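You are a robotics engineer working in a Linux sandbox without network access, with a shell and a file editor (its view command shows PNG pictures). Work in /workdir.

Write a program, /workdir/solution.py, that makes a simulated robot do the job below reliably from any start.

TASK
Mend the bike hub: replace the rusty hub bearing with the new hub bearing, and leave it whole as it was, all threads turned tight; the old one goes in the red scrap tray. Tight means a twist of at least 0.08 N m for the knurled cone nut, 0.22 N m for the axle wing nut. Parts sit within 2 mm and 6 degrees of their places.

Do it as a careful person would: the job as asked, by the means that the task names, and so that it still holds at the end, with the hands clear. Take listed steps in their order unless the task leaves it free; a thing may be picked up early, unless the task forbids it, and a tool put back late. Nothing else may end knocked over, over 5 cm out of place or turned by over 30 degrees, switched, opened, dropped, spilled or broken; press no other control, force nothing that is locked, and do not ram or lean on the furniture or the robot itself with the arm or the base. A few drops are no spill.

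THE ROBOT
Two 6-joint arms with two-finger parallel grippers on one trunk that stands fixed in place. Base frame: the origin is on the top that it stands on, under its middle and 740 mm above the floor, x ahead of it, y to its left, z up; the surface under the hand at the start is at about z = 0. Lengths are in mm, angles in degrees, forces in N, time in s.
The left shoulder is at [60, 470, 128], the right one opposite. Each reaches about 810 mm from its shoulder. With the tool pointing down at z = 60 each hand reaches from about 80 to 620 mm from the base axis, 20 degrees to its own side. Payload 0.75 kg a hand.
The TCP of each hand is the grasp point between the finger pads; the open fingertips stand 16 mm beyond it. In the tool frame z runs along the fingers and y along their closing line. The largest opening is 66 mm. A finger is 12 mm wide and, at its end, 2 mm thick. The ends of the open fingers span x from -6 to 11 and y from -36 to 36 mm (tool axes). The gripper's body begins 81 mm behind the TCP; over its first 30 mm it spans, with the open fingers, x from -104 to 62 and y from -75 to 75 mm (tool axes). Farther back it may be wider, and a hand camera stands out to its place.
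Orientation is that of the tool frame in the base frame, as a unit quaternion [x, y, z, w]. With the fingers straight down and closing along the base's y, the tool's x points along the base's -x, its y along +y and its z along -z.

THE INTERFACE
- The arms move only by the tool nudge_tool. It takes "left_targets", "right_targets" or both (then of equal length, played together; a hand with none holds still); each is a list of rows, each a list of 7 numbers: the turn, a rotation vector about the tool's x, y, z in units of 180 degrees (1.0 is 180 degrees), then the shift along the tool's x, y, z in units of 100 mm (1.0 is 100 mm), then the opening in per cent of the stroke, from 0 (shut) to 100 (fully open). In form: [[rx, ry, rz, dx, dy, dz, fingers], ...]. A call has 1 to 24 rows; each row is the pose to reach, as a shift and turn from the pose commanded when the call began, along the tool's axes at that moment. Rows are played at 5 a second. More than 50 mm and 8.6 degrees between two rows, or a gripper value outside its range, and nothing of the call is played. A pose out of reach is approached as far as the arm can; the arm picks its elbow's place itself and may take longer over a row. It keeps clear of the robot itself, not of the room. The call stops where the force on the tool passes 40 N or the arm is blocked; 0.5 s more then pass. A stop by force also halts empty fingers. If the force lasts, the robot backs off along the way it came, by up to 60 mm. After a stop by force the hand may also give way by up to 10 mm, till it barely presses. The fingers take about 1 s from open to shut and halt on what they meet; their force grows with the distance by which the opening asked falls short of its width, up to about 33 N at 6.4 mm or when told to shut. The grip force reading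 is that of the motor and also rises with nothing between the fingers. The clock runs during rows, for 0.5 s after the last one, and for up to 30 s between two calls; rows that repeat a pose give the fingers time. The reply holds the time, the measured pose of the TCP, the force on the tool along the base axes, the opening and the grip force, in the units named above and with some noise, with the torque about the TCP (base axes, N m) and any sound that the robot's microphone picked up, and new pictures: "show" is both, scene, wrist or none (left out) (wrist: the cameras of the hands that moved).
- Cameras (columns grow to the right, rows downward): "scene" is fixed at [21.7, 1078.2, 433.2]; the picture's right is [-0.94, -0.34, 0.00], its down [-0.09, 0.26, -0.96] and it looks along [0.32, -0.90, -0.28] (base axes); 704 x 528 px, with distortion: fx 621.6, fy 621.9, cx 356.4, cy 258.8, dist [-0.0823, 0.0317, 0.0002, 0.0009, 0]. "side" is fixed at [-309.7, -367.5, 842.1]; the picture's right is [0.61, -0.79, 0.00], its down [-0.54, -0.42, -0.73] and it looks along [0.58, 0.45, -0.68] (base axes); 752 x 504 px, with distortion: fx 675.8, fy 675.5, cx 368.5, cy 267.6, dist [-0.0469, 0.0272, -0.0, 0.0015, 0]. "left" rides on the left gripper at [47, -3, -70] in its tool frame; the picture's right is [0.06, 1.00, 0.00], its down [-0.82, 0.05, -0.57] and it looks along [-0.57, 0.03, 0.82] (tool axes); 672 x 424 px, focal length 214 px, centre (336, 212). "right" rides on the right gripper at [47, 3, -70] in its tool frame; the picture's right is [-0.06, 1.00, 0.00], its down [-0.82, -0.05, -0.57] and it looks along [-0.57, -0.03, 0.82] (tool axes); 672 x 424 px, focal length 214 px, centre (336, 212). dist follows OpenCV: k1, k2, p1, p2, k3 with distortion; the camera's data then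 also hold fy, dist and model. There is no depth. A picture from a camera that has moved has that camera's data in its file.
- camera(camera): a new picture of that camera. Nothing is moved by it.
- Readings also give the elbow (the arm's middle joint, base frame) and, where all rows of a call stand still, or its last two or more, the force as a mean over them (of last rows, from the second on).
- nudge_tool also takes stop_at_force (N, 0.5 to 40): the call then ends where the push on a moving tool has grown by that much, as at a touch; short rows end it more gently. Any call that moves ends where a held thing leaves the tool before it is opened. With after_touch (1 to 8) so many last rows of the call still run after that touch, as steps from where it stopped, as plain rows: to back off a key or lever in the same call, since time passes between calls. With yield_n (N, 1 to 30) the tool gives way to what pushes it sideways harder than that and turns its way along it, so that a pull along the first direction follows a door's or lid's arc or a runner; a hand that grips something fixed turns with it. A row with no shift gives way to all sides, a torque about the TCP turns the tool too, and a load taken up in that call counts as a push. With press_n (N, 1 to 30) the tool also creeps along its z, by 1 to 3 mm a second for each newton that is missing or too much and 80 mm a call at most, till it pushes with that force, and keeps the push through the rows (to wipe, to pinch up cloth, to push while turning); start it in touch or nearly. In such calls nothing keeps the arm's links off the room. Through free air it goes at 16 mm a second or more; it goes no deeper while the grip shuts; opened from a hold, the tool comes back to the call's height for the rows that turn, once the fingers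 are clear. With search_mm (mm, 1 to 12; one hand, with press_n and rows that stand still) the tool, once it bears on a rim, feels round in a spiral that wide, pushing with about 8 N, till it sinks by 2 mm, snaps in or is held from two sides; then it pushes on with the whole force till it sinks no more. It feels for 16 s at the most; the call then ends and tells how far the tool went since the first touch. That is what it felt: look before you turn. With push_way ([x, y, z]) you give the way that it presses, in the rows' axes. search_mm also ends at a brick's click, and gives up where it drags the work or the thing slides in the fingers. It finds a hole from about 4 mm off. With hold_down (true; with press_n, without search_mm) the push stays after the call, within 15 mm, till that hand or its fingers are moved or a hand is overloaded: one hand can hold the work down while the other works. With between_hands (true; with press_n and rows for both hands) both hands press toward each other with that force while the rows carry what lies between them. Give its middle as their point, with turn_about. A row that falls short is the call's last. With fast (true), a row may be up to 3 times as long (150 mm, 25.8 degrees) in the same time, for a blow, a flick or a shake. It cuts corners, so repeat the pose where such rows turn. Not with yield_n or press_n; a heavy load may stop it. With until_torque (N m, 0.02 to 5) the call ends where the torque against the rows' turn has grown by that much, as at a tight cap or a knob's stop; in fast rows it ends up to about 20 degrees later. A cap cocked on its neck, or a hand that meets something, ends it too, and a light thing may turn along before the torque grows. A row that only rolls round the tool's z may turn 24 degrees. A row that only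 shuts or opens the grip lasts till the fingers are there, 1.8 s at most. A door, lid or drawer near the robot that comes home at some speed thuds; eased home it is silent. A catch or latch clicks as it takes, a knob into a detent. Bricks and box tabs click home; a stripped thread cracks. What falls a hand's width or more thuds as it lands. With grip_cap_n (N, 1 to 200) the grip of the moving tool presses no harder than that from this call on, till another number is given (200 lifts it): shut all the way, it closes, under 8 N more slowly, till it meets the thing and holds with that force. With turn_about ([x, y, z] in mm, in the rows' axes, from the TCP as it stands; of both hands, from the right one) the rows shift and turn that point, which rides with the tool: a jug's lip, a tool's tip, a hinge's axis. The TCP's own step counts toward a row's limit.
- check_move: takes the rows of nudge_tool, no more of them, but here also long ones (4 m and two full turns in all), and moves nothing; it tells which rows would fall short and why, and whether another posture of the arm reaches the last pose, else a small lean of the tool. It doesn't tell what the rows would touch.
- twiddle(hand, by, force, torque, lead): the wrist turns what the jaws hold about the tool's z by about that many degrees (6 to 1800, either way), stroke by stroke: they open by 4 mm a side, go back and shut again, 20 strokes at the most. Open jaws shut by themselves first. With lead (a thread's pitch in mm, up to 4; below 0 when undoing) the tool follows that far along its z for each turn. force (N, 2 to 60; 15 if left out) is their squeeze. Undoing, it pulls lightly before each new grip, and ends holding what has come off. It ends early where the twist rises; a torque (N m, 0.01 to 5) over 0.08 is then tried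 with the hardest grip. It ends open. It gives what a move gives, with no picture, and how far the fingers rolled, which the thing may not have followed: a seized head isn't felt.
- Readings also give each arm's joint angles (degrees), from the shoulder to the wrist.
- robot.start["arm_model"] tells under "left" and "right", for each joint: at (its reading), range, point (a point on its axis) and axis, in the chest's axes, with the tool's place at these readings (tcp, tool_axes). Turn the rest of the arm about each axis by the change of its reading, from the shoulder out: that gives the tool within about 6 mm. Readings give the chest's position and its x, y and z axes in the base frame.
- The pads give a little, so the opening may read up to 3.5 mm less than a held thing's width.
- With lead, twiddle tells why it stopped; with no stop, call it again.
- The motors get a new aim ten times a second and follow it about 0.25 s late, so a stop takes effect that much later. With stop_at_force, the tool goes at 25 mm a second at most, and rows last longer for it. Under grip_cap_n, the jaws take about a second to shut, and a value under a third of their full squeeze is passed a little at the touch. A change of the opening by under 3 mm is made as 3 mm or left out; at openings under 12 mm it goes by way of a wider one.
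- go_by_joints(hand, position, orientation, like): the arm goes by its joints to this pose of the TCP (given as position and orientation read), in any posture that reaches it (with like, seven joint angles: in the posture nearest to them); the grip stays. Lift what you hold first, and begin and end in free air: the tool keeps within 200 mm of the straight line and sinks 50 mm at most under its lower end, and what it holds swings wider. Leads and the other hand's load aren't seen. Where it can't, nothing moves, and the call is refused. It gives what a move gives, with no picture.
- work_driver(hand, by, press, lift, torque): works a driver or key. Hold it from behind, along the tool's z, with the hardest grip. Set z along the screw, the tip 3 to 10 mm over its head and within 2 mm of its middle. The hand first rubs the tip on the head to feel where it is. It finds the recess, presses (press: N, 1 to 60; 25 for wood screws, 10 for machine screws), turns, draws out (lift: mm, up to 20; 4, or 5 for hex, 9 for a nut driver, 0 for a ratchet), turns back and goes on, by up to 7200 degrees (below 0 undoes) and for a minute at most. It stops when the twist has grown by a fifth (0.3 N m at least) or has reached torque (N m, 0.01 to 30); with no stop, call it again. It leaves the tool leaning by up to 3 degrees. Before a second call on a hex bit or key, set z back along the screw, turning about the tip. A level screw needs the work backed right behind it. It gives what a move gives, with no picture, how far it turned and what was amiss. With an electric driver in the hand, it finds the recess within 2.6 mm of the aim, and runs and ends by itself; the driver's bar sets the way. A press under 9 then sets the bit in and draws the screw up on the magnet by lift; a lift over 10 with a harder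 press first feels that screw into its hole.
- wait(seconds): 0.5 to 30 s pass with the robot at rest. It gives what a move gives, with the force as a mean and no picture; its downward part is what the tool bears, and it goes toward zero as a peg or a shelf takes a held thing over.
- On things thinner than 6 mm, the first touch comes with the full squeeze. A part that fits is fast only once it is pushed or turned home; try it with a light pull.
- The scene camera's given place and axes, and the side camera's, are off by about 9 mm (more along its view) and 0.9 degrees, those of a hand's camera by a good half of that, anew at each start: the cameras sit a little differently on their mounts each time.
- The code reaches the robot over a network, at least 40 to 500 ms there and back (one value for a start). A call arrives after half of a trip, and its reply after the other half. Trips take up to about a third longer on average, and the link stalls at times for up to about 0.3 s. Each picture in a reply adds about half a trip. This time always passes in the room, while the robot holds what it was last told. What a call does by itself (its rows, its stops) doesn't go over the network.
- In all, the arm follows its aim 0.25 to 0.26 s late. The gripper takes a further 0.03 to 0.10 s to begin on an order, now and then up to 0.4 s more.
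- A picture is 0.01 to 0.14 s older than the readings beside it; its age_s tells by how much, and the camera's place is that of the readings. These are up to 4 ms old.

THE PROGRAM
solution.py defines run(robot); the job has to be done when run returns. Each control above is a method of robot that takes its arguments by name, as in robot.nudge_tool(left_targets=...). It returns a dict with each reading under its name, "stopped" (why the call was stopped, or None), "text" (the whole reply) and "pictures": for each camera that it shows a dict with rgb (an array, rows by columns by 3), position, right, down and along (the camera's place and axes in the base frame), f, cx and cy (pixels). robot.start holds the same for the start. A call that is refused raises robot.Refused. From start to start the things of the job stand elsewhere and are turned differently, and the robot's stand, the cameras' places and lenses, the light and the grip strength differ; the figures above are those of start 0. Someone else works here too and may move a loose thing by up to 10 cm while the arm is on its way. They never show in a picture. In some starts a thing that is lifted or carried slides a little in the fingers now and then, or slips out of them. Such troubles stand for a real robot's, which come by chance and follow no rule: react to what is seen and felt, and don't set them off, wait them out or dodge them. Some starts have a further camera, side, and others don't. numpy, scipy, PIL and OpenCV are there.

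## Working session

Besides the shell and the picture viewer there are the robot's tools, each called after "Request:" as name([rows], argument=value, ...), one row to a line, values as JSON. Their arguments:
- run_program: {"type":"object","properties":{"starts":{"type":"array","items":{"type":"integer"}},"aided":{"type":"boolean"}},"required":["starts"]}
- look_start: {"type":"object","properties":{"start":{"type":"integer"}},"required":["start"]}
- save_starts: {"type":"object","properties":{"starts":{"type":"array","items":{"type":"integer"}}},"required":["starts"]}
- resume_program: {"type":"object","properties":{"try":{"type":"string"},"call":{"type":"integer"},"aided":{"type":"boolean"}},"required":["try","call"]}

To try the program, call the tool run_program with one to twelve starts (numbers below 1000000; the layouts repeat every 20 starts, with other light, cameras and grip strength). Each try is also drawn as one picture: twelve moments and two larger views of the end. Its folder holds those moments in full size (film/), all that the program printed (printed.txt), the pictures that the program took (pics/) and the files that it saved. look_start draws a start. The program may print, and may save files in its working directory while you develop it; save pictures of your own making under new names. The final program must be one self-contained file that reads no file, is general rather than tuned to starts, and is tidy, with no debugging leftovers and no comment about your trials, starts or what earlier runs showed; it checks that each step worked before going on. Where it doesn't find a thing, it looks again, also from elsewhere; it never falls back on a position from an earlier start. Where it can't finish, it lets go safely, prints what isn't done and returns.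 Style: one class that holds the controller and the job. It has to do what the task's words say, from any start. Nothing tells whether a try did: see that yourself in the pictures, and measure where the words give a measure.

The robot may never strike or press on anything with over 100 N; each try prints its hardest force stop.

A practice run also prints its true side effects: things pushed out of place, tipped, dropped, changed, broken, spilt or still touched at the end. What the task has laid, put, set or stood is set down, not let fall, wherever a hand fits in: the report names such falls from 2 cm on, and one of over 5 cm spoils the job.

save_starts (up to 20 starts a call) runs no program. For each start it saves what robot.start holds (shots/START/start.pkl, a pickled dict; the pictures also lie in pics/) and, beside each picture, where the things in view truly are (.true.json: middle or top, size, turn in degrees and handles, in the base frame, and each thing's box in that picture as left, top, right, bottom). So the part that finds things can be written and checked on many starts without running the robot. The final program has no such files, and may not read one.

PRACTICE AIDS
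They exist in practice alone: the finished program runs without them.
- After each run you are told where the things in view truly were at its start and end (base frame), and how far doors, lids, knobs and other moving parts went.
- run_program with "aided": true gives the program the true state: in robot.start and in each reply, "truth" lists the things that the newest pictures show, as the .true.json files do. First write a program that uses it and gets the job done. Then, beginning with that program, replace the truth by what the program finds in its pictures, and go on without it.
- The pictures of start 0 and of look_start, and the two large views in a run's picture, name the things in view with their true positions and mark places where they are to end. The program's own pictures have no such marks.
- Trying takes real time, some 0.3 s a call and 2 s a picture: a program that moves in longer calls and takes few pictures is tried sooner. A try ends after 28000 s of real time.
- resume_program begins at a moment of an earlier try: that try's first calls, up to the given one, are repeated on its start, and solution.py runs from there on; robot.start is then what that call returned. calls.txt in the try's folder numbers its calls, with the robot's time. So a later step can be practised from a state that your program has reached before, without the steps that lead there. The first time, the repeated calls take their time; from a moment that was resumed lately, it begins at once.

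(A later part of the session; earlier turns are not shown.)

```bash
cd /workdir; sed -n 900,1320p dev/job.py
```

```text
                heights = np.maximum(heights, inside * (body["high"] + 4))
        if self.tray is not None:
            inset = (TRAY.half - np.abs(apply(inverse(self.tray), cells)[..., :2])).min(2)
            heights = np.maximum(heights, ((inset > -3) & ((inset < 8) | ("tray" not in without))) * TRAY.rim)
        for place, radius, top in posts:
            heights = np.maximum(heights, (np.linalg.norm(MAP_CELLS - place, axis=2) < radius + 1) * top)
        return ndimage.distance_transform_edt(heights[..., None] <= np.arange(MAP_SIZE[2]) * MAP_STEP[2], MAP_STEP)

    @staticmethod
    def room_at(rooms, points):
        return ndimage.map_coordinates(rooms, ((points - MAP_START) / MAP_STEP).T, order=1, mode="nearest") - 2

    def roomiest(self, targets, opening, rooms):
        """Of some poses, the reachable one that leaves the hand most room and is least awkward; and that room."""
        points = hand_points(opening)
        room = np.array([self.room_at(rooms, apply(target, points)).min() for target in targets])
        awkward = [0.25 * tilt_of(target) + 0.02 * abs(wrap(turn_of(target) - self.outward(target[:3, 3]))) for target in targets]
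        for index in np.argsort(awkward - np.minimum(room, 20) - np.minimum(room, 8)):
            target = targets[index]
            joints = self.reach(target)
            if joints is not None and abs(joints[5]) < ROLL_END + 5 and self.solve(raised(target, max(280 - target[2, 3], 0)), joints) is not None:
                return target, room[index]
        return None, -1

    def grip_pose(self, name, frame, heading, tilt=0.0):
        turn = hand_turn(heading, tilt)
        pad = turn @ (0 if PARTS[name].pitch else 2, 0, 12)
        lowest = min((turn @ (x, 0, 16))[2] for x in (-2, 8))
        return pose(frame[:3, 3] + (-pad[0], -pad[1], PARTS[name].tip - lowest), turn)

    def choose_grip(self, name, frame, tilts, without):
        first, step = PARTS[name].grips
        targets = [self.grip_pose(name, frame, turn_of(frame) + first + heading, tilt)
                   for heading in np.arange(0, 360, step) for tilt in tilts]
        target, room = self.roomiest(targets, PARTS[name].opening, self.room_map(without))
        if target is None:
            raise RuntimeError(f"the {PARTS[name].label} is out of reach")
        self.note("grip", name, turn_of(target), tilt_of(target), room)
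        return turn_of(target) - turn_of(frame) * (step > 15), tilt_of(target)

    def holding_poses(self, place, turns):
        """The tool's poses that hold the part upright at a place, in these turns."""
        return [upright(*place, turn) @ inverse(self.grasp) for turn in turns]

    def choose_spot(self):
        """The tool's pose that sets the held part on a free spot of the table."""
        rooms, radius = self.room_map(), PARTS[self.held].radius
        spots = np.c_[lattice(around(320, 16), around(320, 16)) + self.axle, np.zeros(41 ** 2)]
        room = self.room_at(rooms, spots) - radius
        score = (np.minimum(room, 50) - 0.2 * np.maximum(np.linalg.norm(spots[:, :2] - self.axle, axis=1), 150)
                 - 0.1 * np.maximum(np.linalg.norm(spots[:, :2] - self.pivots[0][:2], axis=1), 480))
        if "new" in self.loose:
            score += 0.3 * np.minimum(np.linalg.norm(spots - self.loose["new"][:3, 3], axis=1), 130)
        for index in [index for index in np.argsort(-score) if room[index] > 15][:150]:
            passage = np.linspace((*self.axle, CRUISE_HEIGHT), spots[index] + UP * CRUISE_HEIGHT, 12)[4:]
            if self.room_at(rooms, passage).min() > 20:
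                target, clear = self.roomiest(self.holding_poses(spots[index], range(0, 360, 30)), PARTS[self.held].opening, rooms)
                if clear > 18:
                    return target
        raise RuntimeError("there is no free spot on the table")

    # ------------------------------------------------------------ handling

    def gripped(self, name):
        return abs(self.gap - PARTS[name].width) < 4

    def grip(self, name, frame):
        """Shuts the fingers on a part that stands at `frame`."""
        self.fingers(0)
        if not self.gripped(name):
            raise RuntimeError(f"the fingers missed the {PARTS[name].label}")
        self.grasp = inverse(self.tool) @ frame
        self.grasp[1, 3] = 0
        self.first_grasp = self.grasp

    def check_load(self):
        """Looks, and makes sure that the part is still in the fingers."""
        view = self.look()
        if not self.gripped(self.held) or not self.see_held(view):
            raise RuntimeError(f"the {PARTS[self.held].label} is not held as it should be")
        return view

    def pick_up(self, name):
        """Takes a part from the table, wherever it lies by now."""
        if name not in self.loose:
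            self.seek_part(name, self.tool[:2, 3])
        for _ in range(4):
            heading, tilt = self.choose_grip(name, self.loose[name], (0, 15, 28, 38), [name])

            def target():
                return self.grip_pose(name, self.loose[name], heading + turn_of(self.loose[name]) * (PARTS[name].grips[1] > 15), tilt)
            self.travel(raised(target(), 35), PARTS[name].opening)
            if self.see_loose(self.look(), name, 9):
                self.go(raised(target(), 5), 10)
                self.settle(raised(target(), 4), 1.5, 2, 2)
                if self.see_loose(self.look(), name):
                    break
            self.seek_part(name, self.loose[name][:2, 3])
        else:
            raise RuntimeError(f"the {PARTS[name].label} could not be approached")
        self.settle(target(), 1.2, 0.8)
        self.grip(name, self.loose[name])
        self.held = name
        del self.loose[name]
        self.rise(30, 10)
        self.check_load()

    def set_down(self, target):
        """Lowers the held part till it stands, lets go and looks at where it is."""
        name = self.held
        self.go(raised(target, 8), 15)
        self.settle(raised(target, 6), 2.5, 3, 2)
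        self.go(raised(target, -3.5), 4, free=False)
        if not self.gripped(name):
            raise RuntimeError(f"the {PARTS[name].label} slipped out")
        if self.tool[2, 3] > target[2, 3] + 6:
            raise RuntimeError(f"the {PARTS[name].label} met something on its way down")
        frame = self.tool @ self.grasp
        self.note("set down", name, frame[:3, 3], self.reply["left_wrist_force"])
        self.loose[name] = upright(*frame[:3, 3], turn_of(frame))
        self.let_go(PARTS[name].opening)
        self.rise(35)
        return self.look()

    def park(self):
        name, target = self.held, self.choose_spot()
        place = target @ self.grasp
        self.travel(raised(target, 40))
        self.check_load()
        if not self.see_loose(self.set_down(place @ inverse(self.grasp)), name, 6):
            self.seek_part(name, place[:2, 3])

    def find_tray(self):
        places = list(np.array(SURVEY_PLACES[::-1], float))
        if self.tray is not None:
            places = [self.tray[:2, 3] + offset for offset in ((0, 0), (-20, 90), (60, 0))] + places
        for place in places:
            above = pose((*place, 240), hand_turn(self.outward(place), 5))
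            if self.reach(above) is not None:
                self.travel(above)
                if self.spot_tray([self.look()]):
                    return
        raise RuntimeError("the scrap tray was not found")

    def scrap(self):
        """Lays the held bearing in the tray."""
        self.find_tray()
        places = apply(self.tray, lattice((0, -25, 25), (0,), (TRAY.floor,)))
        targets = [target for place in places for target in self.holding_poses(place, range(0, 360, 15))]
        target, room = self.roomiest(targets, 40, self.room_map(["tray"]))
        if target is None:
            raise RuntimeError("the scrap tray is out of reach")
        self.note("scrap", target[:3, 3], turn_of(target), room)
        place = target @ self.grasp
        self.travel(raised(target, 45))
        view = self.check_load()
        floor = apply(self.in_camera(view, place), polar(26, np.arange(0, 360, 15), 0))
        if sample(view, view.colours["table"], floor).mean() > 0.1 or not sample(view, view.colours["red"], floor).any():
            raise RuntimeError("the scrap tray has moved")
        self.see_loose(self.set_down(place @ inverse(self.grasp)), "old", 6)

    # ------------------------------------------------------------ at the axle

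    def on_axle(self, name):
        return upright(*self.axle, self.stack[name], self.turns.get(name, 0))

    def close_in(self, name, way):
        """Brings the open fingers round the top part; for a nut, with the wrist set for a stroke this way."""
        this = PARTS[name]
        if this.pitch:
            heading, tilt = self.outward(self.axle) - way * (ROLL_END - 2 if this.grips[1] == 15 else 70), 0
        else:
            heading, tilt = self.choose_grip(name, self.on_axle(name), (38,) if name in ("old", "new") else (0,), ["hub"])
            heading += turn_of(self.on_axle(name)) * (this.grips[1] > 15)

        def target():
            fitting = wrap(self.turns.get(name, 0) + this.grips[0] - heading, this.grips[1]) if this.grips[1] > 15 else 0
            return self.grip_pose(name, self.on_axle(name), heading + fitting, tilt)
        self.travel(raised(target(), 30), this.opening)
        view = self.look()
        if self.see_on_axle(view, name, self.stack[name], self.stack[name]) is None:
            raise RuntimeError(f"the {this.label} is not on the axle as expected")
        self.see_hub(view)
        if abs(wrap(turn_of(target()) - turn_of(self.tool))) > 20:
            self.travel(raised(target(), 30))
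        self.go(raised(target(), 3), 10)
        self.settle(raised(target(), 2), 1.5, 2, 2)
        self.see_hub(self.look())
        self.settle(target(), 0.8, 0.9)

    def regrip(self, name, back):
        """Opens, rolls back and shuts on the nut again at its present height."""
        self.fingers(PARTS[name].opening)
        self.roll(back)
        self.settle(self.grip_pose(name, self.on_axle(name), turn_of(self.tool)), 1.0, 0.9, 4)
        self.grip(name, self.on_axle(name))

    def pulls_free(self):
        """Pulls lightly at the gripped nut; if it is fast, the hand goes back."""
        start, order = self.tool, self.order
        self.aim = self.joints.copy()
        for by, least in ((7, 3.5), (13, 9)):
            self.go(raised(start, by), 4, free=False)
            self.note("pull", self.tool[2, 3] - start[2, 3], self.reply["left_wrist_force"], self.gap)
            if self.tool[2, 3] - start[2, 3] < least:
                self.go(start, 6, free=False)
                return False
        return True

    def unscrew(self, name):
        this = PARTS[name]
        self.tight.discard(name)
        for _ in range(int(11 * 360 / this.stroke)):
            angle = min(this.stroke, ROLL_END - self.joints[5])
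            rise = min(this.pitch * angle / 360, this.entry + 0.5 - self.stack[name])
            self.roll(angle, rise)
            self.stack[name] += rise
            self.note("undo", self.stack[name], self.tool[:3, 3] - [*self.axle, 0], self.joints[5], self.reply["left_moment"][2], self.reply["left_wrist_force"], self.gap)
            self.grasp = self.first_grasp = pose((0, 0, self.tool[2, 3] - self.stack[name])) @ pose(turn=self.grasp[:3, :3])
            if self.stack[name] > this.entry - 0.3 * this.pitch and self.pulls_free():
                return
            self.turns[name] = turn_of(self.tool) + this.stroke
            self.regrip(name, -this.stroke)
        raise RuntimeError(f"the {this.label} does not come off")

    def take_off(self, name):
        """Takes the top part off the axle."""
        this = PARTS[name]
        self.close_in(name, +1)
        self.grip(name, self.on_axle(name))
        if this.pitch:
            self.unscrew(name)
        self.held = name
        del self.stack[name]
        self.aim = self.joints.copy()
        lifted = upright(*self.axle, AXLE_TIP + 25, turn_of(self.tool @ self.grasp))
        clear = pose(lifted[:3, 3] - self.tool[:3, :3] @ self.grasp[:3, 3], self.tool[:3, :3])
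        if not self.go(clear, 5 if name in ("old", "new") else 8, free=False):
            raise RuntimeError(f"the {this.label} sticks on the axle")
        self.note("lifted", self.held_height, self.reply["left_wrist_force"], self.gap)
        self.see_hub(self.check_load())

    def over_axle(self, height, turn):
        """The tool's pose that holds the part on the axle's line; a nut is held with the tool upright."""
        target = self.holding_poses((*self.axle, height), [turn])[0]
        if PARTS[self.held].pitch:
            level = hand_turn(self.outward(self.axle) + ROLL_END - 2)
            return pose((*self.axle, height) - level @ self.grasp[:3, 3], level)
        return target

    def aim_over_axle(self, turn):
        this = PARTS[self.held]
        self.travel(self.over_axle(AXLE_TIP + 24, turn))
        self.see_hub(self.check_load())
        for height in this.stops:
            self.go(self.over_axle(height + 1, turn), 8)
            self.settle(self.over_axle(height + 1, turn), 1.2, 2, 2)
            self.see_hub(self.check_load())
            self.settle(self.over_axle(height, turn), 0.55, 2)
            self.note("aimed", (self.tool @ self.grasp)[:3, 3] - [*self.axle, 0], tilt_of(self.tool @ self.grasp))

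    def lower(self, height, turn, pace=4.0):
        """Lowers the held part along the axle toward a height; returns by how much it stays above."""
        self.go(self.over_axle(height, turn), pace, free=False)
        self.note("lower", height, (self.tool @ self.grasp)[:3, 3] - [*self.axle, 0], self.reply["left_wrist_force"], self.gap)
        return self.held_height - height

    def choose_turn(self):
        name = self.held
        turns = self.turns["shell"] + np.arange(0, 360, 120) if name in ("shell", "sprocket") else np.arange(0, 360, 15)
        target, _ = self.roomiest(self.holding_poses((*self.axle, max(PARTS[name].seat, 100)), turns),
                                  PARTS[name].opening, self.room_map(["hub"]))
        if target is None:
            raise RuntimeError("the axle is out of reach")
        return turn_of(target @ self.grasp)

    def slide_on(self):
        """Slides the held part down the axle; the shell drives the bearing home before it."""
        name, this, turn = self.held, PARTS[self.held], self.choose_turn()
        rest = BEARING_STEP if name == "new" else this.seat
        self.aim_over_axle(turn)
        if self.lower(this.stops[-1] - 11, turn) > 5:
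            raise RuntimeError(f"the {this.label} does not go on")
        if name == "shell":
            self.lower(rest + 4, turn, 6)
            for push in range(6, 27, 4):
                before = self.held_height
                self.lower(rest - push, turn)
                if self.held_height < rest + 2 and before - self.held_height < 1:
                    break
        else:
            self.lower(rest - 4, turn, 5)
        height = self.held_height
        if height > rest + 3.5:
            raise RuntimeError(f"the {this.label} does not go all the way down")
        self.stack[name], self.turns[name] = rest, turn
        if name == "shell":
            self.stack["new"] = PARTS["new"].seat
        self.let_go(this.opening)

    def start_thread(self):
        """Sets the held nut on its thread and turns it till it is fast."""
        name, this = self.held, PARTS[self.held]
        self.aim_over_axle(0)
        if self.lower(this.entry - 4.5, 0) > 6.5:
            raise RuntimeError(f"the {this.label} does not go on")
        angle = self.joints[5] + ROLL_END
        self.roll(-angle, -this.pitch * angle / 360, until_torque=0.25)
        self.note("started", (self.tool @ self.grasp)[:3, 3] - [*self.axle, 0], self.joints[5], self.reply["left_moment"][2], self.reply["left_wrist_force"], self.reply["stopped"])
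        if self.pulls_free() or not self.gripped(name):
            raise RuntimeError(f"the thread of the {this.label} did not take")
        self.stack[name], self.turns[name] = this.entry - this.pitch * angle / 360, turn_of(self.tool @ self.grasp)
        self.held = None
        self.regrip(name, this.stroke)

    def twist(self):
        """The twist on the nut, less the wrist's own friction."""
        return self.reply["left_moment"][2] - self.idle_twist

    def wrench(self, name):
        """Turns on in small steps; tells whether the nut resists with the twist asked for."""
        twists = []
        while self.joints[5] > -ROLL_END - 6 and len(twists) < 36:
            self.roll(-2.5)
            twists.append(self.twist())
            self.note("wrench", self.joints[5], self.order[5] - self.joints[5], twists[-1], self.tool[:3, 3] - [*self.axle, 0], self.gap)
            if len(twists) > 1 and min(twists[-2:]) > PARTS[name].twist:
                return True
            if len(twists) > 7 and max(twists[-6:]) < 0.06:
                return False
        return len(twists) == 36 and np.median(twists[-20:]) > 0.65 * PARTS[name].twist

    def screw_down(self, name):
        """Runs the gripped nut down its thread and tightens it."""
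        this, idle = PARTS[name], []
        for _ in range(int(12 * 360 / this.stroke)):
            start, near = self.joints[5], self.stack[name] < this.seat + 1.4 * this.pitch
            angle = min(this.stroke, start + ROLL_END)
            ran = self.roll(-angle, -this.pitch * angle / 360, until_torque=0.12 if near else 0.25)
            self.stack[name] = max(self.stack[name] + this.pitch * (self.joints[5] - start) / 360, this.seat)
            self.note("screw", self.stack[name], self.tool[:3, 3] - [*self.axle, 0], self.joints[5], self.reply["left_moment"][2], self.reply["left_wrist_force"], self.gap, ran)
            if ran and not near:
                idle.append(self.reply["left_moment"][2])
                self.idle_twist = np.clip(np.median(idle), 0, 0.15)
            if (not ran or self.twist() > 0.12) and self.wrench(name):
                self.let_go(this.opening)
                return
            if self.joints[5] + this.stroke < ROLL_END + 5 or this.grips[1] == 15:
                self.regrip(name, min(this.stroke, ROLL_END - self.joints[5]))
        raise RuntimeError(f"the {this.label} does not get tight")

    def check_seat(self, name):
        """Backs off and makes sure that the part sits where it should."""
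        rest = BEARING_STEP if name == "new" else PARTS[name].seat
        self.rise(35)
        view = self.look()
        height = self.see_on_axle(view, name, rest - 2, rest + 14)
        self.note("seat", name, height)
        if height is None or height > rest + 3:
            raise RuntimeError(f"the {PARTS[name].label} is not in its place")
        self.stack[name] = rest
        self.see_hub(view)

    # ------------------------------------------------------------ the job

    def survey(self):
        """Finds the hub, calibrates the arm round it and maps the table."""
        self.see_fingers(self.last_view(), 15)
        self.clear_right_hand()
        views, seen = [self.find_hub()], 0
        for side, tilt, back, height in ((100, 0, 0, 300), (70, 25, 55, 205), (0, 25, 55, 200), (-70, 25, 55, 200), (-110, 0, 0, 300)):
            heading = self.outward(self.axle) + side
            self.travel(pose(polar(-back, heading, height) + [*self.axle, 0], hand_turn(heading, tilt)))
            views.append(self.look())
            self.see_fingers(views[-1])
            seen += self.see_hub(views[-1], 14)
        if seen < 3:
            raise RuntimeError("the hub could not be measured")
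        self.spot_tray(views)
        frame, share = max((self.spot_part(view, "new") for view in views), key=lambda match: match[1])
        if share > 0.7:
            self.loose["new"] = frame
        else:
            self.seek_part("new", self.axle)
        self.map_heights(views)

    def remove(self, name):
        if name in self.stack:
            self.take_off(name)
        elif not self.held:
            self.pick_up(name)
        if name == "old":
            self.scrap()
        else:
            self.park()

    def install(self, name):
        this = PARTS[name]
        if name not in self.stack:
            if not self.held:
                self.pick_up(name)
            if this.pitch:
                self.start_thread()
            else:
                self.slide_on()
        if this.pitch:
            self.screw_down(name)
        self.check_seat(name)

    def mend(self):
        self.survey()
        for name in OVER_BEARING[::-1] + ["old"]:
            self.remove(name)
        for name in ["new"] + OVER_BEARING:
            self.install(name)
        self.rise(70)


def run(robot):
    HubMender(robot).mend()
```

```bash
cd /workdir; cat show.py; cat runs/027_start6/printed.txt | head -40; python3 show.py 027_start6 all 2 full; cat tmp/t1.py; cat tmp/lay.py
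```

```text
import sys; sys.path.insert(0,'/workdir/dev')
from rig import *; from tools import sheet
V=views_of(sys.argv[1]); print([v['n'] for v in V])
sel=sys.argv[2] if len(sys.argv)>2 else 'all'
if '-' in sel: a,b=map(int,sel.split('-')); V=[v for v in V if a<=v['n']<=b]
elif sel!='all': V=[v for v in V if v['n'] in [int(a) for a in sel.split(',')]]
sc=float(sys.argv[3]) if len(sys.argv)>3 else 2
box=(0,0,672,424) if len(sys.argv)>4 and sys.argv[4]=='full' else tuple(int(a) for a in sys.argv[4].split(',')) if len(sys.argv)>4 else (216,20,456,280)
sheet([overlay(v['picture']['rgb'],[] if len(sys.argv)>5 else v['drawn'],sc,box) for v in V],'tmp/a.png',max(1,min(len(V),int(1950/((box[2]-box[0])*sc)))),labels=[v['n'] for v in V])
[0] calibrate [-2.61  1.13 -1.07 -0.05 -0.2   0.22] 0.97
[3] calibrate [ 0.01  0.01 -0.03  0.01 -0.07  0.01] 0.98
[3] calibrate [-2.06 -0.33  8.76 -6.58 -4.15 -3.01] 0.51
[3] calibrate [ 13.27 -48.13 -18.96   1.95  -4.78   4.78] 0.44
[3] calibrate [ 17.16 -10.41  -9.14   0.67  -0.2    2.66] 0.39
[5] calibrate [ 0.    0.03 -0.01  0.03 -0.06  0.03] 0.98
[5] calibrate [-2.81 28.02 12.29 -2.37 -3.27  4.25] 0.47
[5] calibrate [ 3.76 18.87 36.74 -2.36  3.05  2.06] 0.26
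[5] calibrate [ -0.51 -13.62  -6.35   0.26  -1.07   0.29] 0.34
Traceback (most recent call last):
  File "solution.py", line 6, in run
    c.survey(); c.mark('surveyed'); print(c.state, np.sqrt(np.diag(c.cover)), c.loose, c.tray)
    ~~~~~~~~^^
  File "/workdir/dev/job.py", line 1269, in survey
    views, seen = [self.find_hub()], 0
                   ~~~~~~~~~~~~~^^
  File "/workdir/dev/job.py", line 820, in find_hub
    self.travel(pose((*place, SURVEY_HEIGHT), hand_turn(self.outward(np.array(place)))), opening=66)
    ~~~~~~~~~~~^^^^^^^^^^^^^^^^^^^^^^^^^^^^^^^^^^^^^^^^^^^^^^^^^^^^^^^^^^^^^^^^^^^^^^^^^^^^^^^^^^^^^
  File "/workdir/dev/job.py", line 589, in travel
    raise RuntimeError("a pose is out of reach")
RuntimeError: a pose is out of reach
[0, 3, 5]
import sys; sys.path.insert(0,'/workdir/dev'); sys.path.insert(0,'/workdir/tmp'); sys.path.insert(0,'/workdir')
from rig import *; from lay import truth; from tools import sheet
os.chdir('/workdir/tmp'); ims=[]
for s in range(20):
    st=pickle.load(open(f'/workdir/shots/{s}/start.pkl','rb')); T=truth(s); hub=[t for k,t in T.items() if 'wing' in k or 'sprocket' in k][0]['centre'][:2]
    c=Dev(SimpleNamespace(start=st,Refused=Exception)); c.quiet=True; t0=time.time()
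    ok=c.see_fingers(c.last_view(),15); v=c.last_view(); t1=time.time(); sp=c.gold_spots(v); c.quiet=False
    lock=[c.lock_on_hub(v,p) for p in sp[:1]]; t2=time.time(); f,sh=c.spot_part(v,'new'); t3=time.time()
    print(s,ok,c.state[MOUNT],'hub',hub,sp,lock,c.state[HUB],'new',T['new hub bearing']['centre'],None if f is None else f[:2,3],sh,'t %.1f %.1f %.1f'%(t1-t0,t2-t1,t3-t2))
    ims.append(overlay(st['pictures']['left']['rgb'],v.drawn,1.6,(100,0,400,180)))
sheet(ims,'a.png',4,labels=list(range(20)))
import json,glob,numpy as np,cv2
def truth(s):
    T={}
    for f in glob.glob(f'/workdir/shots/{s}/pics/*.true.json'):
        d=json.load(open(f)); d=d if isinstance(d,list) else d.get('things',d)
        for t in d: T.setdefault(t['name'],t)
    return T
if __name__=='__main__':
    S=np.full((4*480,5*400,3),255,np.uint8)
    for s in range(20):
        T=truth(s); ox,oy=(s%5)*400,(s//5)*480
        P=lambda x,y:(int(ox+(x+130)*.45),int(oy+(680-y)*.45))
        def box(t,col):
            a=np.radians(t['yaw']); R=np.array([[np.cos(a),-np.sin(a)],[np.sin(a),np.cos(a)]])
            q=np.array([[1,1],[-1,1],[-1,-1],[1,-1]])*np.array(t['size'][:2])/2@R.T+t['centre'][:2]
            cv2.polylines(S,[np.array([P(*p) for p in q])],True,col,1); return q
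        h=np.array([t for k,t in T.items() if 'wing' in k or 'sprocket' in k][0]['centre'][:2])
        box(dict(yaw=0,size=[70,110],centre=list(h)),(255,0,0)); cv2.circle(S,P(*h),int(130*.45),(200,200,200),1)
        cv2.circle(S,P(0,0),22,(0,0,0),1); cv2.circle(S,P(60,470),45,(0,0,0),1)
        if 'red scrap tray' in T: box(T['red scrap tray'],(0,0,255))
        if 'new hub bearing' in T: cv2.circle(S,P(*T['new hub bearing']['centre'][:2]),7,(255,100,0),-1)
        if 'bike hub leaflet' in T:
            t=T['bike hub leaflet']; q=box(t,(0,150,0)); cv2.line(S,P(*q[2]),P(*q[3]),(0,150,0),3)
            out=[]
            for z in (0,100,140,200,231,265):
                a=q[2]+(q[1]-q[2])*z/265; b=q[3]+(q[0]-q[3])*z/265
                out.append(round(min(np.linalg.norm(a+(b-a)*u-h) for u in np.linspace(0,1,100))))
            print(s,h,t['yaw'],out)
        cv2.putText(S,str(s),(ox+5,oy+20),0,.7,(0,0,0),2); cv2.rectangle(S,(ox,oy),(ox+399,oy+479),(150,150,150))
    cv2.imwrite('/workdir/tmp/a.png',S)
```

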